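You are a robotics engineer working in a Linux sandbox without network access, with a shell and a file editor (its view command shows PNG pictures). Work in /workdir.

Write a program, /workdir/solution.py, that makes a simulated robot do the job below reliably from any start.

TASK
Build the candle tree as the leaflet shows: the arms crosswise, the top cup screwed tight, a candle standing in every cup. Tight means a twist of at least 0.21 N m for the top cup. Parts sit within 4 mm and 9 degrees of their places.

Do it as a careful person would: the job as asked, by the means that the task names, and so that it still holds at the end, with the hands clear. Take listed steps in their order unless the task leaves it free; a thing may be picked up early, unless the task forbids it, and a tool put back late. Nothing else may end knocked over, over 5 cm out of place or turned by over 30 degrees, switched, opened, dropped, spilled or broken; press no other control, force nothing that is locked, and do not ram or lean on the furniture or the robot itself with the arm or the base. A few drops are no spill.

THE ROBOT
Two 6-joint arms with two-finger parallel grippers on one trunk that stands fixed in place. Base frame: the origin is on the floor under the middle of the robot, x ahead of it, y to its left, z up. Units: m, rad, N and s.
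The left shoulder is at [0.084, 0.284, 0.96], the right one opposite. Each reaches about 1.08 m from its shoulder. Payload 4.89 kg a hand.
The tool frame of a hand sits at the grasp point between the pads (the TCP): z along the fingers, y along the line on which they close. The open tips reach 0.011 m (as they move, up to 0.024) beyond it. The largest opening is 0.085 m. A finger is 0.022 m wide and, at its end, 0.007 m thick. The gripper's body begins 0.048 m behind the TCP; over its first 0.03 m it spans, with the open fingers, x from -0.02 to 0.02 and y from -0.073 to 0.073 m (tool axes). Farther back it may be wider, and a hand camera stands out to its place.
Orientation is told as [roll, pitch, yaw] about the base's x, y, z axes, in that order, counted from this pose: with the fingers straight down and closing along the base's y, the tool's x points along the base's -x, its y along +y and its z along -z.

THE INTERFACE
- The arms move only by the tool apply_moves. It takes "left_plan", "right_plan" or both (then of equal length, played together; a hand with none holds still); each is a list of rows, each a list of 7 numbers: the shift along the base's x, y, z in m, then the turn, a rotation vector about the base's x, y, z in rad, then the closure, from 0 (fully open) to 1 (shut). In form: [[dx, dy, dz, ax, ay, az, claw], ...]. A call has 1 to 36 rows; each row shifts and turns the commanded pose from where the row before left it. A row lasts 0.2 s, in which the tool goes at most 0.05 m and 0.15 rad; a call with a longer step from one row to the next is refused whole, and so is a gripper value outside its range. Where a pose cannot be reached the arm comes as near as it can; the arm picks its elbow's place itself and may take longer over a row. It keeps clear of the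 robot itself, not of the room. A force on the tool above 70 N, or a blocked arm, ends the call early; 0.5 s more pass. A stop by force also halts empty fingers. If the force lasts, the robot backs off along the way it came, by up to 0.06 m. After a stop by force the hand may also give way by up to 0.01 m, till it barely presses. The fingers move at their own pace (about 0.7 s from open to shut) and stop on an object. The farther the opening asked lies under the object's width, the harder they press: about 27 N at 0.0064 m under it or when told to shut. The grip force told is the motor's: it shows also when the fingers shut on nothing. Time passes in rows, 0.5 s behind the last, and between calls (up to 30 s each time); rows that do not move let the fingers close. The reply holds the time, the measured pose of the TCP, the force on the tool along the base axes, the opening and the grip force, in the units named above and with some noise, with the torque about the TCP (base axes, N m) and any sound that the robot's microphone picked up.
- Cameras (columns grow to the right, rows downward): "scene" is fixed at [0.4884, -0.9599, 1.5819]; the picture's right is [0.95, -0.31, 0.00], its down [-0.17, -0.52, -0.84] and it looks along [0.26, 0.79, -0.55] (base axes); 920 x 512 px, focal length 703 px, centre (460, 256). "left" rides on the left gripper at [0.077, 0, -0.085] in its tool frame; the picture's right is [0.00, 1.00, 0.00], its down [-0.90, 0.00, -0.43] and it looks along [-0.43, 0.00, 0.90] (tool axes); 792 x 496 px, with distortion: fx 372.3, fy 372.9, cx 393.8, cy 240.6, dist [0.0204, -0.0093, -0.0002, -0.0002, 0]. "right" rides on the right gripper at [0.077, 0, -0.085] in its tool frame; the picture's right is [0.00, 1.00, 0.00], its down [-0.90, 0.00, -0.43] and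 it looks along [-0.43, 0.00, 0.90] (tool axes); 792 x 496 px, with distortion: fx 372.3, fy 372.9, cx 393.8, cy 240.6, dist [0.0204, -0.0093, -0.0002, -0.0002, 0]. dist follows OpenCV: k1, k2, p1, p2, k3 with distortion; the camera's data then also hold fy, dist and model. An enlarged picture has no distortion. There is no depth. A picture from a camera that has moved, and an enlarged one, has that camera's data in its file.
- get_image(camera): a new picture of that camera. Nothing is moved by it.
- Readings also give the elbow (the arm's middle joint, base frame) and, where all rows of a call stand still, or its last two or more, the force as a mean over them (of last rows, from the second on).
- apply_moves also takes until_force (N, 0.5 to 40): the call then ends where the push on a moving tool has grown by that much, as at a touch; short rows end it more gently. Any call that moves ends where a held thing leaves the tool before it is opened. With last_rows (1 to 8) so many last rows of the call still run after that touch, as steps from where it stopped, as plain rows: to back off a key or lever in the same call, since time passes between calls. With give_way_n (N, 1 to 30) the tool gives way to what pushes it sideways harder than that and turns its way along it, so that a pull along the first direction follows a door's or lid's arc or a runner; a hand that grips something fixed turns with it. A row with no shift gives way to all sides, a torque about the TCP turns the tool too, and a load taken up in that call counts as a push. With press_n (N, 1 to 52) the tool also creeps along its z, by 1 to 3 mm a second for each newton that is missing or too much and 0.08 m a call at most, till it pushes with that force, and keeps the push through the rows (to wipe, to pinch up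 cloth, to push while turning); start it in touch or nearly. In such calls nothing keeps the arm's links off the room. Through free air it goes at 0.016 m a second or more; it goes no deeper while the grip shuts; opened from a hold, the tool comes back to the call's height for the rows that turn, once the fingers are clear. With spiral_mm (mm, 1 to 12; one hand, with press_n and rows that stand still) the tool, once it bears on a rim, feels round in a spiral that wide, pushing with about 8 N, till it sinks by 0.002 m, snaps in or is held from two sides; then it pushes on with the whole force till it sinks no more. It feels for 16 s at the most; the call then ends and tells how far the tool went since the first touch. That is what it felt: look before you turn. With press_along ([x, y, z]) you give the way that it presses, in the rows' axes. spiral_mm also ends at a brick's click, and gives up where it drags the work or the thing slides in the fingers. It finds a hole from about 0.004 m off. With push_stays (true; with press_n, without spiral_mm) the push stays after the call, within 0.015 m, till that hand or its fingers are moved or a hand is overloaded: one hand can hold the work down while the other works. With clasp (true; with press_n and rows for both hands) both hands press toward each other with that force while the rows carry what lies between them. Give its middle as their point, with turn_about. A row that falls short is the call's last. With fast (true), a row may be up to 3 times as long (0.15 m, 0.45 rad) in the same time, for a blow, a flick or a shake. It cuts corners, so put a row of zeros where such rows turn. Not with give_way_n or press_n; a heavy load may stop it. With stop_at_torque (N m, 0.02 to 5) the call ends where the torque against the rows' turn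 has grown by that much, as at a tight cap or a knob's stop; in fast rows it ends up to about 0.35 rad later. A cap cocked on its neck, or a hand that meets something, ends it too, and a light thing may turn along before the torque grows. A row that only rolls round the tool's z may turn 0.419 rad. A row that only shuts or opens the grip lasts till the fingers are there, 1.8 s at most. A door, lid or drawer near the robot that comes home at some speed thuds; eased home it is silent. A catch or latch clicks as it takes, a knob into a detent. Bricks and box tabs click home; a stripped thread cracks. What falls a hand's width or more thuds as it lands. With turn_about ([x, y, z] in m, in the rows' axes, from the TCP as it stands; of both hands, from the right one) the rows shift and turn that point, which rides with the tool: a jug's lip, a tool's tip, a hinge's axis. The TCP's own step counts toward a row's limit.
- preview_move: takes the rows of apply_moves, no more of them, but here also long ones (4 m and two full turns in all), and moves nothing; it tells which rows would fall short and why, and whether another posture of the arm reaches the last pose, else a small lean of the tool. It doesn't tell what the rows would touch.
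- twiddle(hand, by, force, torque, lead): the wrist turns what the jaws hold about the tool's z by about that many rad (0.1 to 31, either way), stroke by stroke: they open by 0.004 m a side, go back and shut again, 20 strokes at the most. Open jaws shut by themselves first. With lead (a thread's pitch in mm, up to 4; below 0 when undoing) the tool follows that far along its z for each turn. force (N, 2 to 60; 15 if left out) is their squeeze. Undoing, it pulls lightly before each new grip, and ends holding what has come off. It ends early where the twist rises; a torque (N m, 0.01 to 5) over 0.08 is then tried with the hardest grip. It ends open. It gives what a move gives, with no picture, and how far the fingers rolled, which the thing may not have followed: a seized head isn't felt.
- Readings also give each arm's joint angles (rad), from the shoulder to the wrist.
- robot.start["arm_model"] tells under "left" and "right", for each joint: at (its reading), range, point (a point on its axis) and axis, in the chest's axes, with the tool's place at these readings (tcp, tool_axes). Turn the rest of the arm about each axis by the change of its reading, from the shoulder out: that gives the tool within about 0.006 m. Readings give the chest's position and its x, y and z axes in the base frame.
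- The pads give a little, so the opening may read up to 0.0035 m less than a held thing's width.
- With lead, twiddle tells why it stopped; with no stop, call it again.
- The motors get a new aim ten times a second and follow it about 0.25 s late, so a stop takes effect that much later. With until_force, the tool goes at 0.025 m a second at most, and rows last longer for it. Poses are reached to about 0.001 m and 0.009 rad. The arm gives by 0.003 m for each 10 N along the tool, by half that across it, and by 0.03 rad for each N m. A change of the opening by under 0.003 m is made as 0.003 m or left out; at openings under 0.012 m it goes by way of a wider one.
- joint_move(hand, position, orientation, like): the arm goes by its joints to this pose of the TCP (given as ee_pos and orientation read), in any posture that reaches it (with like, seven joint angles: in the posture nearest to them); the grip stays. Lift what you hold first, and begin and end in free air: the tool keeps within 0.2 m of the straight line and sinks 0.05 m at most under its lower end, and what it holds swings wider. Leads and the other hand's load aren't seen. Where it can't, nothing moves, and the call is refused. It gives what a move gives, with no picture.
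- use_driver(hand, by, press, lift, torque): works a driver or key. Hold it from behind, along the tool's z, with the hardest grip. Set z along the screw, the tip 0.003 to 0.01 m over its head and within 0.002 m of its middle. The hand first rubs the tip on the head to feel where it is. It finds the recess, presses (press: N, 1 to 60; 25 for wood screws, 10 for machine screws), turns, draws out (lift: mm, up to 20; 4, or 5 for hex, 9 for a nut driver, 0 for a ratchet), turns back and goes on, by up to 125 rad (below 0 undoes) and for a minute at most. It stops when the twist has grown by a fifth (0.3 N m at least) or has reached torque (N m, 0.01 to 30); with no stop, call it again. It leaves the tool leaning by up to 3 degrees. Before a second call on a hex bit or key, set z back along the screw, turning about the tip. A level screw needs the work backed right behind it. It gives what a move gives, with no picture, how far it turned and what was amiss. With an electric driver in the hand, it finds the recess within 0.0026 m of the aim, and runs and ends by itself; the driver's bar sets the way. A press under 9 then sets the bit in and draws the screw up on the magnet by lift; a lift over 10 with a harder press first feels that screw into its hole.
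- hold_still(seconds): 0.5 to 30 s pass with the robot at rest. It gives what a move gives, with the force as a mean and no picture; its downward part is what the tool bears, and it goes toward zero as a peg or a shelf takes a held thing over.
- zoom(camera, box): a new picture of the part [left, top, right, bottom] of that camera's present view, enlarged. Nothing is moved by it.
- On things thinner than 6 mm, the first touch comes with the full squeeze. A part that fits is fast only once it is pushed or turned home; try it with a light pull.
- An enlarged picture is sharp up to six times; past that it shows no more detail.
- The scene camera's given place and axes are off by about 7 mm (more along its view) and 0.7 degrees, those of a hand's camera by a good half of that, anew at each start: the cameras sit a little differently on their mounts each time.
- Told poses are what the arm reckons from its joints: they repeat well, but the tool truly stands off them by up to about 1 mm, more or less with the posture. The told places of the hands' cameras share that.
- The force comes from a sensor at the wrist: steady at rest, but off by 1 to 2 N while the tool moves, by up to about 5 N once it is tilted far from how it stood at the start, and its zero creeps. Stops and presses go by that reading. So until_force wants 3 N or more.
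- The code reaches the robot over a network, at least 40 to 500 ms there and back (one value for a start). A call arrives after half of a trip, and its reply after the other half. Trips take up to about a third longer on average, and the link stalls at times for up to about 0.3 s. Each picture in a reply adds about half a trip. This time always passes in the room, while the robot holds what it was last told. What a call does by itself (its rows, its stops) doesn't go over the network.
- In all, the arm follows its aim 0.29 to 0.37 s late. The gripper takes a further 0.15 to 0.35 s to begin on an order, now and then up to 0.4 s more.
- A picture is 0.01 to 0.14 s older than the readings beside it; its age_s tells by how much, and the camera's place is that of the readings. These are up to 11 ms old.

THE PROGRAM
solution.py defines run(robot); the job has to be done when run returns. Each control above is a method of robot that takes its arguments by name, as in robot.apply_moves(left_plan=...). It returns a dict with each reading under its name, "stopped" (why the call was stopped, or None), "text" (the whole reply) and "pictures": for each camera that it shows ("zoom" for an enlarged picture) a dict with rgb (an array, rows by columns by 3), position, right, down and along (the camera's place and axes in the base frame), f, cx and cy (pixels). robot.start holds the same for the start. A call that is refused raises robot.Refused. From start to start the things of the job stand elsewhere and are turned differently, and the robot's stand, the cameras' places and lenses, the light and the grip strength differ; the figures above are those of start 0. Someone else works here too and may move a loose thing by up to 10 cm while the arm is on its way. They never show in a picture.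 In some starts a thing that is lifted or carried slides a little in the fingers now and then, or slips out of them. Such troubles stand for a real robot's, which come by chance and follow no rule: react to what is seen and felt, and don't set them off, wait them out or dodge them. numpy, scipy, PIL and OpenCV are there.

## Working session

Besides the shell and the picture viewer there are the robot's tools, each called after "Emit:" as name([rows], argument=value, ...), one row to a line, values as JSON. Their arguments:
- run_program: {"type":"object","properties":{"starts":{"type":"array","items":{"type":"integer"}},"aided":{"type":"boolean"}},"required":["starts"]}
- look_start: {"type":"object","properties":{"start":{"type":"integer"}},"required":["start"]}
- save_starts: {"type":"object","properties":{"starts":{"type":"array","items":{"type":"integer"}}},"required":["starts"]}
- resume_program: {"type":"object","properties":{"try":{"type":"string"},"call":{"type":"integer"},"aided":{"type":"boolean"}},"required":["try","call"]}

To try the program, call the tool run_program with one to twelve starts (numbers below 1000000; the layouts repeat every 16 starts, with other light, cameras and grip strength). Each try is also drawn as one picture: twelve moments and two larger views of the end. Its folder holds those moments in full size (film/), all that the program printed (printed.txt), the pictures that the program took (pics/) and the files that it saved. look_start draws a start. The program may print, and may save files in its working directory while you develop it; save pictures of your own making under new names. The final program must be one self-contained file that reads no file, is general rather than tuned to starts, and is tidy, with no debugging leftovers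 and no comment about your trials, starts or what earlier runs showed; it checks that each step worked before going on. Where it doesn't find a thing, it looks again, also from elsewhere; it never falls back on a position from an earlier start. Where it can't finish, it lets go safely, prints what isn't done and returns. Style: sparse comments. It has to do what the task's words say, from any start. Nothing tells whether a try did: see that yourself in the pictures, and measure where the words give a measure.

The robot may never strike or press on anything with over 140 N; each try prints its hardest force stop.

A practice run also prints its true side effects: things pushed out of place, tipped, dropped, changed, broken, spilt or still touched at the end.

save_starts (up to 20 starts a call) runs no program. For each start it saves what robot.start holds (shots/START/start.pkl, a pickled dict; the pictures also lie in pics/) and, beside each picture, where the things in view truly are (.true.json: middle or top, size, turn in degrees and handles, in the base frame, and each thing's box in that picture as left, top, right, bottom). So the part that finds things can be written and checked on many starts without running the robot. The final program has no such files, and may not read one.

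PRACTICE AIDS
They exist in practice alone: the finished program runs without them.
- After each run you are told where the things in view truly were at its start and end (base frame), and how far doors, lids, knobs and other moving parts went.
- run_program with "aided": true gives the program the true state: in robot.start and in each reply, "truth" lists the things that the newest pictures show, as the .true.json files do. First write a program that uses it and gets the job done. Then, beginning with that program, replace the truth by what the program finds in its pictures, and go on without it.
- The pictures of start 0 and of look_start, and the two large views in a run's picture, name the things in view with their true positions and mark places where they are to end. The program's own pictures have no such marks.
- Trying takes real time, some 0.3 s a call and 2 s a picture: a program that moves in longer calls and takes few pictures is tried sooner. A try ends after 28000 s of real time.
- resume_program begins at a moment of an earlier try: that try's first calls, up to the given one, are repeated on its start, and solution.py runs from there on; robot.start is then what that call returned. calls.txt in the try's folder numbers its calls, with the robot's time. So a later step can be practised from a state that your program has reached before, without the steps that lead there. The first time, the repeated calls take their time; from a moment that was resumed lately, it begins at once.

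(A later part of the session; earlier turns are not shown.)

Emit:
run_program(starts=[32,37,38,42,43,45,46,47,41,35,40,34], aided=true)

```text
start 32: the program crashed; ended at 979 s after 347 calls; force stops 0; side effects: none; picture: runs/019_start32/film.png
truly, at the start (base frame, m): candle tree foot middle [0.77, 0.025, 0.822], turned 0.0 degrees; birch bead middle [0.996, 0.038, 0.754], turned -60.0 degrees; long arm middle [0.744, 0.399, 0.753], turned -84.0 degrees; birch bead middle [1.03, 0.48, 0.754], turned -18.0 degrees; medium arm middle [0.933, 0.533, 0.753], turned -119.0 degrees; birch bead middle [0.846, 0.332, 0.754], turned -171.0 degrees; short arm middle [0.937, 0.237, 0.753], turned 30.0 degrees; beeswax candle middle [0.852, -0.136, 0.788], turned -90.0 degrees; beeswax candle middle [0.852, -0.192, 0.788], turned -90.0 degrees; beeswax candle middle [0.852, -0.248, 0.788], turned -90.0 degrees; beeswax candle middle [0.852, -0.304, 0.788], turned -90.0 degrees; beeswax candle middle [0.908, -0.164, 0.788], turned -90.0 degrees; beeswax candle middle [0.908, -0.22, 0.788], turned -90.0 degrees; beeswax candle middle [0.908, -0.276, 0.788], turned -90.0 degrees; top cup middle [0.895, -0.028, 0.757], turned -79.0 degrees
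truly, at the end (base frame, m): candle tree foot middle [0.758, 0.034, 0.822], turned -13.0 degrees; birch bead middle [0.759, 0.034, 0.786], turned -67.0 degrees; long arm middle [0.758, 0.034, 0.813], turned 166.0 degrees; birch bead middle [0.758, 0.034, 0.866], turned 79.0 degrees; medium arm middle [0.759, 0.034, 0.853], turned -104.0 degrees; birch bead middle [0.759, 0.034, 0.826], turned 157.0 degrees; short arm middle [0.758, 0.034, 0.893], turned -14.0 degrees; beeswax candle middle [0.869, 0.006, 0.854], turned -118.0 degrees; beeswax candle middle [0.646, 0.062, 0.854], turned -105.0 degrees; beeswax candle middle [0.852, -0.248, 0.788], turned -90.0 degrees; beeswax candle middle [0.852, -0.304, 0.788], turned -90.0 degrees; beeswax candle middle [0.737, -0.051, 0.894], turned -120.0 degrees; beeswax candle middle [0.78, 0.12, 0.894], turned -31.0 degrees; beeswax candle middle [0.908, -0.276, 0.788], turned -90.0 degrees; top cup middle [0.758, 0.034, 0.909], turned 72.0 degrees
Trouble: the bead slipped out of the left hand
Trouble: the candle is not seen in its place
Traceback (most recent call last):
  File "solution.py", line 1513, in run
    job.work()
    ~~~~~~~~^^
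  File "solution.py", line 1479, in work
    self.look_around((0, 0, 0.7, -0.7, 0)[tries])
    ~~~~~~~~~~~~~~~~^^^^^^^^^^^^^^^^^^^^^^^^^^^^^
  File "solution.py", line 1235, in look_around
    self.take_stock(views)
    ~~~~~~~~~~~~~~~^^^^^^^
  File "solution.py", line 1229, in take_stock
    self.inspect_tree()
    ~~~~~~~~~~~~~~~~~^^
  File "solution.py", line 1214, in inspect_tree
    self.things += [thing] * (seen > SEEN)
                   ~~~~~~~~^~~~~~~~~~~~~~~
TypeError: can't multiply sequence by non-int of type 'numpy.bool'

start 37: the program ran to its end; ended at 904 s after 330 calls; force stops 0; side effects: none; picture: runs/019_start37/film.png
truly, at the start (base frame, m): candle tree foot middle [0.685, 0.149, 0.822], turned 59.0 degrees; birch bead middle [0.932, 0.509, 0.754], turned -78.0 degrees; long arm middle [0.728, 0.48, 0.753], turned -93.0 degrees; birch bead middle [0.965, 0.226, 0.754], turned -102.0 degrees; medium arm middle [0.825, 0.394, 0.753], turned 117.0 degrees; birch bead middle [0.869, 0.249, 0.754], turned -118.0 degrees; short arm middle [0.902, 0.145, 0.753], turned 156.0 degrees; beeswax candle middle [0.852, -0.036, 0.788], turned -90.0 degrees; beeswax candle middle [0.852, -0.092, 0.788], turned -90.0 degrees; beeswax candle middle [0.852, -0.148, 0.788], turned -90.0 degrees; beeswax candle middle [0.852, -0.204, 0.788], turned -90.0 degrees; beeswax candle middle [0.908, -0.064, 0.788], turned -90.0 degrees; beeswax candle middle [0.908, -0.12, 0.788], turned -90.0 degrees; beeswax candle middle [0.908, -0.176, 0.788], turned -90.0 degrees; top cup middle [0.903, 0.069, 0.757], turned 92.0 degrees
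truly, at the end (base frame, m): candle tree foot middle [0.685, 0.149, 0.822], turned 52.0 degrees; birch bead middle [0.685, 0.149, 0.866], turned -117.0 degrees; long arm middle [0.685, 0.149, 0.813], turned -128.0 degrees; birch bead middle [0.685, 0.149, 0.826], turned -60.0 degrees; medium arm middle [0.685, 0.149, 0.853], turned 141.0 degrees; birch bead middle [0.685, 0.149, 0.786], turned -134.0 degrees; short arm middle [0.685, 0.149, 0.893], turned -129.0 degrees; beeswax candle middle [0.755, 0.24, 0.854], turned -38.0 degrees; beeswax candle middle [0.615, 0.058, 0.854], turned -83.0 degrees; beeswax candle middle [0.616, 0.204, 0.894], turned -84.0 degrees; beeswax candle middle [0.647, 0.102, 0.934], turned -53.0 degrees; beeswax candle middle [0.753, 0.094, 0.894], turned -114.0 degrees; beeswax candle middle [0.722, 0.195, 0.934], turned -98.0 degrees; beeswax candle middle [0.685, 0.149, 0.954], turned -53.0 degrees; top cup middle [0.685, 0.149, 0.909], turned -53.0 degrees
The candle tree is built.

start 38: the program crashed; ended at 1125 s after 398 calls; force stops 0; side effects: none; picture: runs/019_start38/film.png
truly, at the start (base frame, m): candle tree foot middle [0.843, 0.033, 0.822], turned -169.0 degrees; birch bead middle [0.986, 0.295, 0.754], turned -153.0 degrees; long arm middle [0.679, 0.362, 0.753], turned -102.0 degrees; birch bead middle [0.954, 0.193, 0.754], turned 68.0 degrees; medium arm middle [0.851, 0.243, 0.753], turned -113.0 degrees; birch bead middle [0.679, 0.158, 0.754], turned 105.0 degrees; short arm middle [0.859, 0.469, 0.753], turned -35.0 degrees; beeswax candle middle [0.802, -0.186, 0.788], turned -90.0 degrees; beeswax candle middle [0.802, -0.242, 0.788], turned -90.0 degrees; beeswax candle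 middle [0.802, -0.298, 0.788], turned -90.0 degrees; beeswax candle middle [0.802, -0.354, 0.788], turned -90.0 degrees; beeswax candle middle [0.858, -0.214, 0.788], turned -90.0 degrees; beeswax candle middle [0.858, -0.27, 0.788], turned -90.0 degrees; beeswax candle middle [0.858, -0.326, 0.788], turned -90.0 degrees; top cup middle [0.955, -0.268, 0.757], turned 25.0 degrees
truly, at the end (base frame, m): candle tree foot middle [0.814, 0.012, 0.822], turned 161.0 degrees; birch bead middle [0.814, 0.011, 0.866], turned 167.0 degrees; long arm middle [0.815, 0.012, 0.813], turned 70.0 degrees; birch bead middle [0.814, 0.012, 0.786], turned 29.0 degrees; medium arm middle [0.814, 0.011, 0.853], turned -21.0 degrees; birch bead middle [0.814, 0.012, 0.826], turned 55.0 degrees; short arm middle [0.815, 0.011, 0.893], turned -110.0 degrees; beeswax candle middle [0.776, -0.096, 0.854], turned -79.0 degrees; beeswax candle middle [0.896, -0.019, 0.894], turned -95.0 degrees; beeswax candle middle [0.802, -0.298, 0.788], turned -90.0 degrees; beeswax candle middle [0.802, -0.354, 0.788], turned -90.0 degrees; beeswax candle middle [0.853, 0.12, 0.854], turned -88.0 degrees; beeswax candle middle [0.732, 0.042, 0.894], turned -92.0 degrees; beeswax candle middle [0.858, -0.326, 0.788], turned -90.0 degrees; top cup middle [0.814, 0.012, 0.909], turned 180.0 degrees; leaflet middle [1.165, -0.006, 0.873], turned -91.0 degrees
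Trouble: the long arm is not where it was
Trouble: the candle is not seen in its place
Traceback (most recent call last):
  File "solution.py", line 1513, in run
    job.work()
    ~~~~~~~~^^
  File "solution.py", line 1479, in work
    self.look_around((0, 0, 0.7, -0.7, 0)[tries])
    ~~~~~~~~~~~~~~~~^^^^^^^^^^^^^^^^^^^^^^^^^^^^^
  File "solution.py", line 1235, in look_around
    self.take_stock(views)
    ~~~~~~~~~~~~~~~^^^^^^^
  File "solution.py", line 1229, in take_stock
    self.inspect_tree()
    ~~~~~~~~~~~~~~~~~^^
  File "solution.py", line 1214, in inspect_tree
    self.things += [thing] * (seen > SEEN)
                   ~~~~~~~~^~~~~~~~~~~~~~~
TypeError: can't multiply sequence by non-int of type 'numpy.bool'

start 42: the program ran to its end; ended at 1021 s after 380 calls; force stops 0; side effects: none; picture: runs/019_start42/film.png
truly, at the start (base frame, m): candle tree foot middle [0.892, -0.02, 0.822], turned -126.0 degrees; birch bead middle [0.831, 0.15, 0.754], turned -160.0 degrees; long arm middle [0.653, 0.033, 0.753], turned -113.0 degrees; birch bead middle [0.922, 0.313, 0.754], turned -156.0 degrees; medium arm middle [0.687, 0.319, 0.753], turned 126.0 degrees; birch bead middle [0.756, -0.117, 0.754], turned 172.0 degrees; short arm middle [0.888, 0.212, 0.753], turned -172.0 degrees; beeswax candle middle [0.802, -0.236, 0.788], turned -90.0 degrees; beeswax candle middle [0.802, -0.292, 0.788], turned -90.0 degrees; beeswax candle middle [0.802, -0.348, 0.788], turned -90.0 degrees; beeswax candle middle [0.802, -0.404, 0.788], turned -90.0 degrees; beeswax candle middle [0.858, -0.264, 0.788], turned -90.0 degrees; beeswax candle middle [0.858, -0.32, 0.788], turned -90.0 degrees; beeswax candle middle [0.858, -0.376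, 0.788], turned -90.0 degrees; top cup middle [0.852, -0.166, 0.757], turned -157.0 degrees
truly, at the end (base frame, m): candle tree foot middle [0.845, -0.043, 0.822], turned -124.0 degrees; birch bead middle [0.845, -0.044, 0.826], turned -130.0 degrees; long arm middle [0.845, -0.044, 0.813], turned 146.0 degrees; birch bead middle [0.845, -0.043, 0.866], turned -173.0 degrees; medium arm middle [0.845, -0.043, 0.853], turned 56.0 degrees; birch bead middle [0.845, -0.044, 0.786], turned 178.0 degrees; short arm middle [0.845, -0.043, 0.893], turned 145.0 degrees; beeswax candle middle [0.749, 0.02, 0.854], turned -108.0 degrees; beeswax candle middle [0.895, 0.029, 0.894], turned -50.0 degrees; beeswax candle middle [0.895, -0.078, 0.934], turned -49.0 degrees; beeswax candle middle [0.844, -0.044, 0.954], turned -65.0 degrees; beeswax candle middle [0.94, -0.107, 0.854], turned -63.0 degrees; beeswax candle middle [0.795, -0.116, 0.894], turned -49.0 degrees; beeswax candle middle [0.796, -0.009, 0.934], turned -65.0 degrees; top cup middle [0.845, -0.043, 0.909], turned -28.0 degrees
Trouble: the bead is not where it was
The candle tree is built.

start 43: the program ran to its end; ended at 935 s after 357 calls; force stops 0; side effects: none; picture: runs/019_start43/film.png
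truly, at the start (base frame, m): candle tree foot middle [0.798, -0.007, 0.822], turned 58.0 degrees; birch bead middle [0.926, 0.414, 0.754], turned 73.0 degrees; long arm middle [0.67, 0.25, 0.753], turned -90.0 degrees; birch bead middle [0.617, 0.161, 0.754], turned -10.0 degrees; medium arm middle [0.77, 0.424, 0.753], turned -90.0 degrees; birch bead middle [0.664, 0.042, 0.754], turned -81.0 degrees; short arm middle [0.909, 0.271, 0.753], turned -98.0 degrees; beeswax candle middle [0.802, -0.236, 0.788], turned -90.0 degrees; beeswax candle middle [0.802, -0.292, 0.788], turned -90.0 degrees; beeswax candle middle [0.802, -0.348, 0.788], turned -90.0 degrees; beeswax candle middle [0.802, -0.404, 0.788], turned -90.0 degrees; beeswax candle middle [0.858, -0.264, 0.788], turned -90.0 degrees; beeswax candle middle [0.858, -0.32, 0.788], turned -90.0 degrees; beeswax candle middle [0.858, -0.376, 0.788], turned -90.0 degrees; top cup middle [0.689, -0.402, 0.757], turned -108.0 degrees
truly, at the end (base frame, m): candle tree foot middle [0.797, 0.01, 0.822], turned 47.0 degrees; birch bead middle [0.798, 0.01, 0.866], turned 30.0 degrees; long arm middle [0.797, 0.01, 0.813], turned -133.0 degrees; birch bead middle [0.797, 0.01, 0.826], turned -25.0 degrees; medium arm middle [0.797, 0.01, 0.853], turned 137.0 degrees; birch bead middle [0.797, 0.01, 0.786], turned -97.0 degrees; short arm middle [0.797, 0.01, 0.893], turned -134.0 degrees; beeswax candle middle [0.876, 0.094, 0.854], turned -116.0 degrees; beeswax candle middle [0.719, -0.074, 0.854], turned -43.0 degrees; beeswax candle middle [0.839, 0.054, 0.934], turned -23.0 degrees; beeswax candle middle [0.797, 0.01, 0.954], turned -51.0 degrees; beeswax candle middle [0.861, -0.051, 0.894], turned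 -44.0 degrees; beeswax candle middle [0.733, 0.07, 0.894], turned -43.0 degrees; beeswax candle middle [0.756, -0.033, 0.934], turned -73.0 degrees; top cup middle [0.797, 0.01, 0.909], turned 130.0 degrees
Trouble: the medium arm is not where it was
The candle tree is built.

start 45: the program crashed; ended at 847 s after 307 calls; force stops 0; side effects: none; picture: runs/019_start45/film.png
truly, at the start (base frame, m): candle tree foot middle [0.647, -0.142, 0.822], turned -135.0 degrees; birch bead middle [0.854, 0.089, 0.754], turned 117.0 degrees; long arm middle [0.712, 0.142, 0.753], turned -106.0 degrees; birch bead middle [0.714, 0.392, 0.754], turned 119.0 degrees; medium arm middle [0.939, 0.213, 0.753], turned 100.0 degrees; birch bead middle [0.738, 0.329, 0.754], turned -130.0 degrees; short arm middle [0.875, 0.411, 0.753], turned 0.0 degrees; beeswax candle middle [0.802, -0.236, 0.788], turned -90.0 degrees; beeswax candle middle [0.802, -0.292, 0.788], turned -90.0 degrees; beeswax candle middle [0.802, -0.348, 0.788], turned -90.0 degrees; beeswax candle middle [0.802, -0.404, 0.788], turned -90.0 degrees; beeswax candle middle [0.858, -0.264, 0.788], turned -90.0 degrees; beeswax candle middle [0.858, -0.32, 0.788], turned -90.0 degrees; beeswax candle middle [0.858, -0.376, 0.788], turned -90.0 degrees; top cup middle [0.708, -0.332, 0.757], turned 131.0 degrees
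truly, at the end (base frame, m): candle tree foot middle [0.663, -0.138, 0.822], turned -147.0 degrees; birch bead middle [0.663, -0.138, 0.786], turned 85.0 degrees; long arm middle [0.663, -0.138, 0.813], turned -143.0 degrees; birch bead middle [0.663, -0.138, 0.866], turned 55.0 degrees; medium arm middle [0.663, -0.138, 0.853], turned 126.0 degrees; birch bead middle [0.662, -0.138, 0.826], turned 162.0 degrees; short arm middle [0.663, -0.138, 0.893], turned 36.0 degrees; beeswax candle middle [0.754, -0.068, 0.854], turned -113.0 degrees; beeswax candle middle [0.571, -0.207, 0.854], turned -53.0 degrees; beeswax candle middle [0.802, -0.348, 0.788], turned -90.0 degrees; beeswax candle middle [0.802, -0.404, 0.788], turned -90.0 degrees; beeswax candle middle [0.715, -0.208, 0.894], turned -118.0 degrees; beeswax candle middle [0.858, -0.32, 0.788], turned -90.0 degrees; beeswax candle middle [0.858, -0.376, 0.788], turned -90.0 degrees; top cup middle [0.663, -0.138, 0.909], turned -10.0 degrees
Trouble: the bead is not where it was
Trouble: the candle is not seen in its place
Traceback (most recent call last):
  File "solution.py", line 1513, in run
    job.work()
    ~~~~~~~~^^
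  File "solution.py", line 1479, in work
    self.look_around((0, 0, 0.7, -0.7, 0)[tries])
    ~~~~~~~~~~~~~~~~^^^^^^^^^^^^^^^^^^^^^^^^^^^^^
  File "solution.py", line 1235, in look_around
    self.take_stock(views)
    ~~~~~~~~~~~~~~~^^^^^^^
  File "solution.py", line 1229, in take_stock
    self.inspect_tree()
    ~~~~~~~~~~~~~~~~~^^
  File "solution.py", line 1214, in inspect_tree
    self.things += [thing] * (seen > SEEN)
                   ~~~~~~~~^~~~~~~~~~~~~~~
TypeError: can't multiply sequence by non-int of type 'numpy.bool'

start 46: the program ran to its end; ended at 1032 s after 348 calls; force stops 0; side effects: none; picture: runs/019_start46/film.png
truly, at the start (base frame, m): candle tree foot middle [0.716, 0.101, 0.822], turned 30.0 degrees; birch bead middle [0.89, 0.19, 0.754], turned 4.0 degrees; long arm middle [0.624, 0.341, 0.753], turned 84.0 degrees; birch bead middle [0.717, 0.361, 0.754], turned 143.0 degrees; medium arm middle [0.717, 0.514, 0.753], turned 101.0 degrees; birch bead middle [0.862, 0.473, 0.754], turned 114.0 degrees; short arm middle [0.871, 0.071, 0.753], turned -60.0 degrees; beeswax candle middle [0.802, -0.136, 0.788], turned -90.0 degrees; beeswax candle middle [0.802, -0.192, 0.788], turned -90.0 degrees; beeswax candle middle [0.802, -0.248, 0.788], turned -90.0 degrees; beeswax candle middle [0.802, -0.304, 0.788], turned -90.0 degrees; beeswax candle middle [0.858, -0.164, 0.788], turned -90.0 degrees; beeswax candle middle [0.858, -0.22, 0.788], turned -90.0 degrees; beeswax candle middle [0.858, -0.276, 0.788], turned -90.0 degrees; top cup middle [0.769, -0.03, 0.757], turned -5.0 degrees
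truly, at the end (base frame, m): candle tree foot middle [0.681, 0.051, 0.822], turned 31.0 degrees; birch bead middle [0.681, 0.051, 0.786], turned -15.0 degrees; long arm middle [0.681, 0.051, 0.813], turned 29.0 degrees; birch bead middle [0.681, 0.051, 0.826], turned 126.0 degrees; medium arm middle [0.681, 0.051, 0.853], turned -61.0 degrees; birch bead middle [0.68, 0.051, 0.866], turned 94.0 degrees; short arm middle [0.68, 0.051, 0.893], turned 29.0 degrees; beeswax candle middle [0.781, 0.107, 0.854], turned -61.0 degrees; beeswax candle middle [0.7, 0.159, 0.782], turned -143.0 degrees; beeswax candle middle [0.802, -0.248, 0.788], turned -90.0 degrees; beeswax candle middle [0.802, -0.304, 0.788], turned -90.0 degrees; beeswax candle middle [0.858, -0.164, 0.788], turned -90.0 degrees; beeswax candle middle [0.858, -0.22, 0.788], turned -90.0 degrees; beeswax candle middle [0.858, -0.276, 0.788], turned -90.0 degrees; top cup middle [0.681, 0.051, 0.909], turned 90.0 degrees
Trouble: the foot has moved
Trouble: the long arm is not where it was
Trouble: something is under the candle
Trouble: something is under the candle
Trouble: something is under the candle
Trouble: something is under the candle
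Not done: candle on the long arm
Not done: candle on the medium arm
Not done: candle on the medium arm
Not done: candle on the short arm
Not done: candle on the short arm
Not done: candle on the top cup
The candle tree is not finished.

start 47: the program ran to its end; ended at 965 s after 357 calls; force stops 0; side effects: none; picture: runs/019_start47/film.png
truly, at the start (base frame, m): candle tree foot middle [0.813, 0.12, 0.822], turned 112.0 degrees; birch bead middle [0.916, 0.331, 0.754], turned -139.0 degrees; long arm middle [0.742, 0.419, 0.753], turned 87.0 degrees; birch bead middle [0.805, 0.314, 0.754], turned 170.0 degrees; medium arm middle [0.904, 0.231, 0.753], turned 0.0 degrees; birch bead middle [0.969, 0.115, 0.754], turned -22.0 degrees; short arm middle [0.932, 0.52, 0.753], turned -80.0 degrees; beeswax candle middle [0.852, -0.086, 0.788], turned -90.0 degrees; beeswax candle middle [0.852, -0.142, 0.788], turned -90.0 degrees; beeswax candle middle [0.852, -0.198, 0.788], turned -90.0 degrees; beeswax candle middle [0.852, -0.254, 0.788], turned -90.0 degrees; beeswax candle middle [0.908, -0.114, 0.788], turned -90.0 degrees; beeswax candle middle [0.908, -0.17, 0.788], turned -90.0 degrees; beeswax candle middle [0.908, -0.226, 0.788], turned -90.0 degrees; top cup middle [0.733, -0.338, 0.757], turned -177.0 degrees
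truly, at the end (base frame, m): candle tree foot middle [0.815, 0.123, 0.822], turned 94.0 degrees; birch bead middle [0.815, 0.123, 0.866], turned 174.0 degrees; long arm middle [0.815, 0.123, 0.813], turned 4.0 degrees; birch bead middle [0.815, 0.123, 0.826], turned 144.0 degrees; medium arm middle [0.815, 0.123, 0.853], turned -86.0 degrees; birch bead middle [0.815, 0.123, 0.786], turned -3.0 degrees; short arm middle [0.815, 0.123, 0.893], turned -177.0 degrees; beeswax candle middle [0.93, 0.131, 0.854], turned -67.0 degrees; beeswax candle middle [0.7, 0.115, 0.854], turned -87.0 degrees; beeswax candle middle [0.875, 0.126, 0.934], turned -72.0 degrees; beeswax candle middle [0.815, 0.124, 0.954], turned -67.0 degrees; beeswax candle middle [0.82, 0.035, 0.894], turned -112.0 degrees; beeswax candle middle [0.808, 0.211, 0.894], turned -43.0 degrees; beeswax candle middle [0.755, 0.119, 0.934], turned -56.0 degrees; top cup middle [0.815, 0.123, 0.909], turned 60.0 degrees
The candle tree is built.

start 41: the program ran to its end; ended at 972 s after 326 calls; force stops 0; side effects: none; picture: runs/019_start41/film.png
truly, at the start (base frame, m): candle tree foot middle [0.736, 0.09, 0.822], turned 96.0 degrees; birch bead middle [0.819, 0.569, 0.754], turned -27.0 degrees; long arm middle [0.685, 0.443, 0.753], turned -90.0 degrees; birch bead middle [1.008, 0.475, 0.754], turned 138.0 degrees; medium arm middle [0.733, 0.431, 0.753], turned -90.0 degrees; birch bead middle [0.777, 0.218, 0.754], turned -170.0 degrees; short arm middle [0.856, 0.388, 0.753], turned -133.0 degrees; beeswax candle middle [0.802, -0.036, 0.788], turned -90.0 degrees; beeswax candle middle [0.802, -0.092, 0.788], turned -90.0 degrees; beeswax candle middle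 [0.802, -0.148, 0.788], turned -90.0 degrees; beeswax candle middle [0.802, -0.204, 0.788], turned -90.0 degrees; beeswax candle middle [0.858, -0.064, 0.788], turned -90.0 degrees; beeswax candle middle [0.858, -0.12, 0.788], turned -90.0 degrees; beeswax candle middle [0.858, -0.176, 0.788], turned -90.0 degrees; top cup middle [0.84, -0.316, 0.757], turned -47.0 degrees
truly, at the end (base frame, m): candle tree foot middle [0.736, 0.09, 0.822], turned 86.0 degrees; birch bead middle [0.736, 0.09, 0.866], turned -56.0 degrees; long arm middle [0.736, 0.09, 0.813], turned 176.0 degrees; birch bead middle [0.736, 0.09, 0.826], turned 127.0 degrees; medium arm middle [0.737, 0.09, 0.853], turned 87.0 degrees; birch bead middle [0.737, 0.09, 0.786], turned 171.0 degrees; short arm middle [0.736, 0.09, 0.893], turned 177.0 degrees; beeswax candle middle [0.851, 0.082, 0.854], turned -78.0 degrees; beeswax candle middle [0.622, 0.096, 0.854], turned -98.0 degrees; beeswax candle middle [0.796, 0.086, 0.934], turned -75.0 degrees; beeswax candle middle [0.677, 0.093, 0.934], turned -63.0 degrees; beeswax candle middle [0.732, 0.002, 0.894], turned -93.0 degrees; beeswax candle middle [0.742, 0.178, 0.894], turned -108.0 degrees; beeswax candle middle [0.736, 0.089, 0.954], turned -78.0 degrees; top cup middle [0.736, 0.09, 0.909], turned -169.0 degrees
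The candle tree is built.

start 35: the program ran to its end; ended at 981 s after 327 calls; force stops 0; side effects: none; picture: runs/019_start35/film.png
truly, at the start (base frame, m): candle tree foot middle [0.792, 0.063, 0.822], turned 72.0 degrees; birch bead middle [1.004, 0.548, 0.754], turned 158.0 degrees; long arm middle [0.897, 0.216, 0.753], turned -174.0 degrees; birch bead middle [1.046, 0.312, 0.754], turned -139.0 degrees; medium arm middle [0.673, 0.346, 0.753], turned 81.0 degrees; birch bead middle [0.982, 0.318, 0.754], turned -120.0 degrees; short arm middle [0.812, 0.327, 0.753], turned -4.0 degrees; beeswax candle middle [0.802, -0.136, 0.788], turned -90.0 degrees; beeswax candle middle [0.802, -0.192, 0.788], turned -90.0 degrees; beeswax candle middle [0.802, -0.248, 0.788], turned -90.0 degrees; beeswax candle middle [0.802, -0.304, 0.788], turned -90.0 degrees; beeswax candle middle [0.858, -0.164, 0.788], turned -90.0 degrees; beeswax candle middle [0.858, -0.22, 0.788], turned -90.0 degrees; beeswax candle middle [0.858, -0.276, 0.788], turned -90.0 degrees; top cup middle [0.66, -0.137, 0.757], turned -42.0 degrees
truly, at the end (base frame, m): candle tree foot middle [0.802, 0.07, 0.822], turned 65.0 degrees; birch bead middle [0.802, 0.07, 0.866], turned 118.0 degrees; long arm middle [0.802, 0.07, 0.813], turned -115.0 degrees; birch bead middle [0.802, 0.07, 0.826], turned -152.0 degrees; medium arm middle [0.802, 0.07, 0.853], turned -26.0 degrees; birch bead middle [0.802, 0.07, 0.786], turned -161.0 degrees; short arm middle [0.802, 0.069, 0.893], turned 65.0 degrees; beeswax candle middle [0.851, 0.174, 0.854], turned -20.0 degrees; beeswax candle middle [0.753, -0.034, 0.854], turned -85.0 degrees; beeswax candle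 middle [0.827, 0.124, 0.934], turned -55.0 degrees; beeswax candle middle [0.802, 0.07, 0.954], turned -63.0 degrees; beeswax candle middle [0.881, 0.032, 0.894], turned -78.0 degrees; beeswax candle middle [0.722, 0.108, 0.894], turned -86.0 degrees; beeswax candle middle [0.776, 0.015, 0.934], turned -70.0 degrees; top cup middle [0.802, 0.07, 0.909], turned -174.0 degrees
Trouble: the bead is not where it was
The candle tree is built.

start 40: the program ran to its end; ended at 514 s after 218 calls; force stops 5, the hardest at 103 N; side effects: tree cup on the floor; picture: runs/019_start40/film.png
truly, at the start (base frame, m): candle tree foot middle [0.866, -0.029, 0.822], turned -26.0 degrees; birch bead middle [0.956, 0.175, 0.754], turned -138.0 degrees; long arm middle [0.67, 0.227, 0.753], turned 86.0 degrees; birch bead middle [0.937, 0.38, 0.754], turned -77.0 degrees; medium arm middle [0.708, 0.495, 0.753], turned -117.0 degrees; birch bead middle [0.867, 0.183, 0.754], turned 163.0 degrees; short arm middle [0.853, 0.375, 0.753], turned -95.0 degrees; beeswax candle middle [0.802, -0.136, 0.788], turned -90.0 degrees; beeswax candle middle [0.802, -0.192, 0.788], turned -90.0 degrees; beeswax candle middle [0.802, -0.248, 0.788], turned -90.0 degrees; beeswax candle middle [0.802, -0.304, 0.788], turned -90.0 degrees; beeswax candle middle [0.858, -0.164, 0.788], turned -90.0 degrees; beeswax candle middle [0.858, -0.22, 0.788], turned -90.0 degrees; beeswax candle middle [0.858, -0.276, 0.788], turned -90.0 degrees; top cup middle [0.649, -0.023, 0.757], turned 23.0 degrees
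truly, at the end (base frame, m): candle tree foot middle [0.689, -0.016, 0.822], turned 97.0 degrees; birch bead middle [0.689, -0.016, 0.826], turned -11.0 degrees; long arm middle [0.689, -0.017, 0.813], turned -170.0 degrees; birch bead middle [0.689, -0.017, 0.866], turned 28.0 degrees; medium arm middle [0.689, -0.016, 0.853], turned -79.0 degrees; birch bead middle [0.689, -0.016, 0.786], turned -97.0 degrees; short arm middle [0.689, -0.017, 0.893], turned 5.0 degrees; beeswax candle middle [0.802, -0.136, 0.788], turned -91.0 degrees; beeswax candle middle [0.802, -0.192, 0.788], turned -90.0 degrees; beeswax candle middle [0.802, -0.248, 0.788], turned -90.0 degrees; beeswax candle middle [0.802, -0.304, 0.788], turned -90.0 degrees; beeswax candle middle [0.858, -0.164, 0.788], turned -90.0 degrees; beeswax candle middle [0.858, -0.22, 0.788], turned -90.0 degrees; beeswax candle middle [0.858, -0.276, 0.788], turned -90.0 degrees; top cup middle [0.415, 0.02, 0.016], turned -34.0 degrees
Trouble: the bead is not where it was
Trouble: the foot is not where it was
Trouble: stopped in row 13 (right hand): the force on the tool passed its limit at 83 N (the readings are from after the stop); the commanded pose is now the measured one
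Trouble: stopped in row 7 (right hand): the force on the tool passed its limit at 90 N (the readings are from after the stop); the commanded pose is now the measured one
Trouble: stopped in row 4 (right hand): the force on the tool passed its limit at 103 N (the readings are from after the stop); the commanded pose is now the measured one
Trouble: stopped in row 5 (right hand): the force on the tool passed its limit at 101 N (the readings are from after the stop); the commanded pose is now the measured one
Not done: top cup on the foot
Not done: candle on the long arm
Not done: candle on the long arm
Not done: candle on the medium arm
Not done: candle on the medium arm
Not done: candle on the short arm
Not done: candle on the short arm
Not done: candle on the top cup
Not done: screwing the top cup tight
The candle tree is not finished.

start 34: the program crashed; ended at 1125 s after 419 calls; force stops 0; side effects: none; picture: runs/019_start34/film.png
truly, at the start (base frame, m): candle tree foot middle [0.897, 0.088, 0.822], turned -61.0 degrees; birch bead middle [0.79, 0.425, 0.754], turned -118.0 degrees; long arm middle [0.654, 0.391, 0.753], turned 97.0 degrees; birch bead middle [0.745, 0.291, 0.754], turned -121.0 degrees; medium arm middle [0.716, 0.143, 0.753], turned 62.0 degrees; birch bead middle [0.958, 0.212, 0.754], turned -4.0 degrees; short arm middle [0.96, 0.545, 0.753], turned 139.0 degrees; beeswax candle middle [0.802, -0.086, 0.788], turned -90.0 degrees; beeswax candle middle [0.802, -0.142, 0.788], turned -90.0 degrees; beeswax candle middle [0.802, -0.198, 0.788], turned -90.0 degrees; beeswax candle middle [0.802, -0.254, 0.788], turned -90.0 degrees; beeswax candle middle [0.858, -0.114, 0.788], turned -90.0 degrees;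 beeswax candle middle [0.858, -0.17, 0.788], turned -90.0 degrees; beeswax candle middle [0.858, -0.226, 0.788], turned -90.0 degrees; top cup middle [0.944, -0.095, 0.757], turned 86.0 degrees
truly, at the end (base frame, m): candle tree foot middle [0.867, 0.13, 0.822], turned -90.0 degrees; birch bead middle [0.868, 0.13, 0.826], turned 171.0 degrees; long arm middle [0.868, 0.13, 0.813], turned -91.0 degrees; birch bead middle [0.868, 0.13, 0.866], turned -155.0 degrees; medium arm middle [0.867, 0.13, 0.853], turned -1.0 degrees; birch bead middle [0.867, 0.13, 0.786], turned -47.0 degrees; short arm middle [0.867, 0.13, 0.893], turned 88.0 degrees; beeswax candle middle [0.87, 0.245, 0.854], turned -107.0 degrees; beeswax candle middle [0.955, 0.128, 0.894], turned -84.0 degrees; beeswax candle middle [0.865, 0.07, 0.934], turned -93.0 degrees; beeswax candle middle [0.869, 0.19, 0.934], turned -61.0 degrees; beeswax candle middle [0.865, 0.015, 0.854], turned -45.0 degrees; beeswax candle middle [0.779, 0.132, 0.894], turned -122.0 degrees; beeswax candle middle [0.858, -0.226, 0.788], turned -90.0 degrees; top cup middle [0.867, 0.13, 0.909], turned -38.0 degrees; leaflet middle [1.132, 0.065, 0.873], turned -101.0 degrees
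Trouble: the medium arm is not where it was
Trouble: the candle is not seen in its place
Traceback (most recent call last):
  File "solution.py", line 1513, in run
    job.work()
    ~~~~~~~~^^
  File "solution.py", line 1479, in work
    self.look_around((0, 0, 0.7, -0.7, 0)[tries])
    ~~~~~~~~~~~~~~~~^^^^^^^^^^^^^^^^^^^^^^^^^^^^^
  File "solution.py", line 1235, in look_around
    self.take_stock(views)
    ~~~~~~~~~~~~~~~^^^^^^^
  File "solution.py", line 1229, in take_stock
    self.inspect_tree()
    ~~~~~~~~~~~~~~~~~^^
  File "solution.py", line 1214, in inspect_tree
    self.things += [thing] * (seen > SEEN)
                   ~~~~~~~~^~~~~~~~~~~~~~~
TypeError: can't multiply sequence by non-int of type 'numpy.bool'
```

```bash
cd /workdir; grep -v "^      " runs/019_start40/log.txt | grep -vE "^find|lower short|  tree|  stock" | cut -c1-330
```

```text
calibrated 0.7388083897008078 [ 0.58 -0.53] [1.3  0.67] [array([-1.909, -6.487,  5.948, -4.252, -2.755,  3.175]), array([-0.247,  0.513,  3.974, -5.464,  3.211, -3.832])]
things [('foot', [0.866, -0.029, 0.739], 64, 0), ('leaflet', [1.02, 0.078, 0.742], -95, 0), ('long arm', [0.67, 0.227, 0.739], 86, 0), ('medium arm', [0.709, 0.496, 0.739], -117, 0), ('short arm', [0.854, 0.375, 0.739], 85, 0), ('candle', [0.858, -0.165, 0.745], 0, 0), ('candle', [0.802, -0.137, 0.745], 0, 0), ('candle', [0.802,
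site [-0.05   0.025] 0 64.00390225176916
take foot left 0.047 tilt 15 0.028 0.008 [ 0.866 -0.029  0.739] 
  loose foot 0.76 [0.02  0.033 0.246] 0.0 [err [ 0.3 -0.  -0.4] yaw 0.0 lean 0.1 true 0]
  loose foot 0.77 [0.25  0.011 0.08 ] 0.0 [err [ 0.6  0.  -0.4] yaw 0.0 lean 0.1 true 0]
  loose foot 0.76 [-0.502  0.729  0.035] 0.0 [err [-0.2 -0.3 -0.7] yaw 0.0 lean 0.1 true 0]
take bead left 0.042 tilt 42 0.052000000000000005 0.032 [0.867 0.183 0.74 ] 
  loose bead 0.68 [-0.457 -0.336  0.426] 0.0 [err [-0.6  0.1 -0.1] lean 0.0 true 0]
  loose bead 0.75 [ 0.254  0.065 -0.09 ] 0.0 [err [-0.4  0.2 -0.2] lean 0.0 true 0]
  held bead 0.69 [ 0.355  0.185 -0.19 ] [-0.009  0.647  0.035] [err [ 0.2 -0.3 -0.1] lean 1.2 true 0]
  held bead 0.69 [-0.525  0.034  0.607] [-0.003 -0.3    0.008] [err [ 0.9 -0.2 -0.8] lean 0.5 true 0]
  base [err [ 0.2 -0.4 -0.4] yaw 0.0 lean 0.0 true 0]
  placed 0.66 [err [ 0.4  0.1 -0.7] lean 0.0 true 0]
take long arm right 0.043 tilt 30 0.048 0.028 [0.67  0.227 0.739] 
  loose long arm 0.8 [-0.05  -0.32   0.088] 0.1 [err [-0.2 -0.4 -0.1] yaw -0.3 lean 0.1 true 0]
  loose long arm 0.77 [-0.094  0.411 -0.265] -0.0 [err [-0.3  0.  -0.4] yaw -0.3 lean 0.1 true 0]
  held long arm 0.79 [-0.002 -0.324  0.756] [ 0.019 -0.166  0.031] [err [ 0.4 -0.2 -0.6] yaw 0.3 lean 0.2 true 0]
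  held long arm 0.79 [-0.184 -0.039  0.286] [ 0.039 -0.074  0.02 ] [err [ 0.   0.3 -1.1] yaw -0.2 lean 0.3 true 0]
  base [err [-0.1 -0.4 -0.2] yaw -0.0 lean 0.0 true 0]
  placed 0.75 [err [ 0.4 -0.8 -0.2] yaw -0.2 lean 0.0 true 0]
take bead left 0.043 tilt 36 0.052000000000000005 0.032 [0.956 0.175 0.74 ] 
  loose bead 0.18 [ 1.735 -1.615  0.045] 0.0 [err [ 61.7 -47.1  -0.4] lean 0.0 true 0]
TROUBLE the bead is not where it was
things [('leaflet', [1.02, 0.078, 0.742], -95, 0), ('medium arm', [0.709, 0.496, 0.739], -117, 0), ('short arm', [0.854, 0.376, 0.739], 85, 0), ('candle', [0.858, -0.165, 0.745], 0, 0), ('candle', [0.802, -0.137, 0.745], 0, 0), ('candle', [0.802, -0.249, 0.745], 0, 0), ('candle', [0.802, -0.193, 0.745], 0, 0), ('candle', [0.858,
take bead left 0.043 tilt 36 0.052000000000000005 0.032 [0.896 0.22  0.739] 
  loose bead 0.66 [ 0.142 -0.215  0.412] -0.0 [err [ 0.6  0.1 -0.5] lean 0.0 true 0]
  loose bead 0.71 [-0.24  -0.05   0.219] 0.0 [err [ 0.4  0.  -0.3] lean 0.0 true 0]
  held bead 0.71 [ 0.461  0.174 -0.077] [-0.011  0.328  0.048] [err [-0.3 -0.6 -0.5] lean 0.2 true 0]
  held bead 0.72 [ 0.08   0.031 -0.054] [-0.004  0.285  0.016] [err [-0.4 -0.2  0. ] lean 0.5 true 0]
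  base [err [ 0.7 -0.1 -0.6] yaw -0.0 lean 0.1 true 0]
  placed 0.67 [err [ 0.4 -0.2 -0.9] lean 0.1 true 0]
take medium arm left 0.046 tilt 12 0.048 0.028 [0.709 0.496 0.739] 
  loose medium arm 0.79 [ 0.451 -0.159  0.569] -0.0 [err [1.1 0.6 0.2] yaw -0.4 lean 0.0 true 0]
  loose medium arm 0.79 [-0.323 -0.239  0.162] -0.0 [err [0.8 0.4 0.4] yaw -0.4 lean 0.1 true 0]
  held medium arm 0.78 [-0.013  0.199  0.472] [-0.035 -0.113  0.004] [err [ 0.1 -0.5 -0.5] yaw 0.3 lean 0.2 true 0]
  held medium arm 0.76 [-0.122  0.036 -0.129] [-0.032 -0.186 -0.026] [err [-0.   0.1 -0.8] yaw -0.1 lean 0.4 true 0]
  base [err [-0.2 -0.  -0.3] yaw -0.0 lean 0.1 true 0]
  placed 0.74 [err [-0.1  0.3 -0.1] yaw -0.1 lean 0.1 true 0]
take bead left 0.05 tilt 0 0.052000000000000005 0.032 [0.937 0.381 0.739] 
  loose bead 0.63 [-0.113  0.104  0.211] 0.0 [err [ 0.2  0.6 -0.4] lean 0.0 true 0]
  loose bead 0.67 [-0.172 -0.21   0.366] 0.0 [err [ 0.1  0.4 -0.1] lean 0.0 true 0]
  held bead 0.64 [ 0.423  0.19  -0.421] [-0.004 -0.381 -0.001] [err [-0.2  0.1 -0.4] lean 0.6 true 0]
  held bead 0.66 [ 0.27   0.009 -0.238] [-0.008 -0.068 -0.001] [err [-0.9  0.1  0.8] lean 0.1 true 0]
  base [err [-0.  -0.  -0.5] yaw 0.0 lean 0.1 true 0]
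  placed 0.7 [err [ 0.4 -0.1 -0.7] lean 0.1 true 0]
take short arm left 0.049 tilt 0 0.048 0.028 [0.854 0.376 0.739] 
  loose short arm 0.81 [0.211 0.345 0.343] 0.0 [err [0.8 1.  0.1] yaw -0.2 lean 0.0 true 0]
  loose short arm 0.79 [-0.45   0.111 -0.007] -0.0 [err [0.4 1.1 0.1] yaw -0.2 lean 0.0 true 0]
  held short arm 0.78 [0.148 0.176 0.351] [-0.037 -0.299 -0.076] [err [ 0.1  0.1 -0.8] yaw 0.1 lean 0.8 true 0]
  held short arm 0.77 [ 0.059  0.009 -0.035] [-0.019  0.068 -0.009] [err [ 0.3  0.5 -0.6] yaw 0.2 lean 0.1 true 0]
  base [err [ 0.2  0.3 -0.1] yaw 0.0 lean 0.1 true 0]
  placed 0.8 [err [ 0.3  0.6 -0. ] yaw 0.2 lean 0.1 true 0]
take top cup right 0.05 tilt 0 0.05160000000000001 0.0316 [ 0.648 -0.023  0.739] 
  loose top cup 0.76 [ 0.014 -0.629  0.077] -0.0 [err [-0.5 -0.7 -0.2] lean 0.0 true 0]
  loose top cup 0.78 [-0.023 -0.261  0.015] -0.0 [err [-0.5 -1.  -0.2] lean 0.0 true 0]
  held top cup 0.77 [-0.674 -0.246  0.045] [-0.043 -0.732 -0.004] [err [ 0.3 -1.  -1.2] lean 0.6 true 0]
  held top cup 0.77 [-0.005 -0.013 -0.031] [-0.021 -0.074 -0.002] [err [ 0.  -1.7 -0.6] lean 0.7 true 0]
  base [err [ 0.1 -1.3 -0.4] yaw 0.0 lean 0.1 true 0]
  engage False [ 1.3 -1.2 -9.5]
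  held top cup 0.76 [ 0.146 -0.046 -0.067] [-0.071 -0.031 -0.006] [err [ 0.4 -1.1 -0.5] lean 1.2 true 1]
TROUBLE the foot is not where it was
TROUBLE stopped in row 13 (right hand): the force on the tool passed its limit at 83 N (the readings are from after the stop); the commanded pose is now the measured one
TROUBLE stopped in row 7 (right hand): the force on the tool passed its limit at 90 N (the readings are from after the stop); the commanded pose is now the measured one
TROUBLE stopped in row 4 (right hand): the force on the tool passed its limit at 103 N (the readings are from after the stop); the commanded pose is now the measured one
TROUBLE stopped in row 5 (right hand): the force on the tool passed its limit at 101 N (the readings are from after the stop); the commanded pose is now the measured one
```

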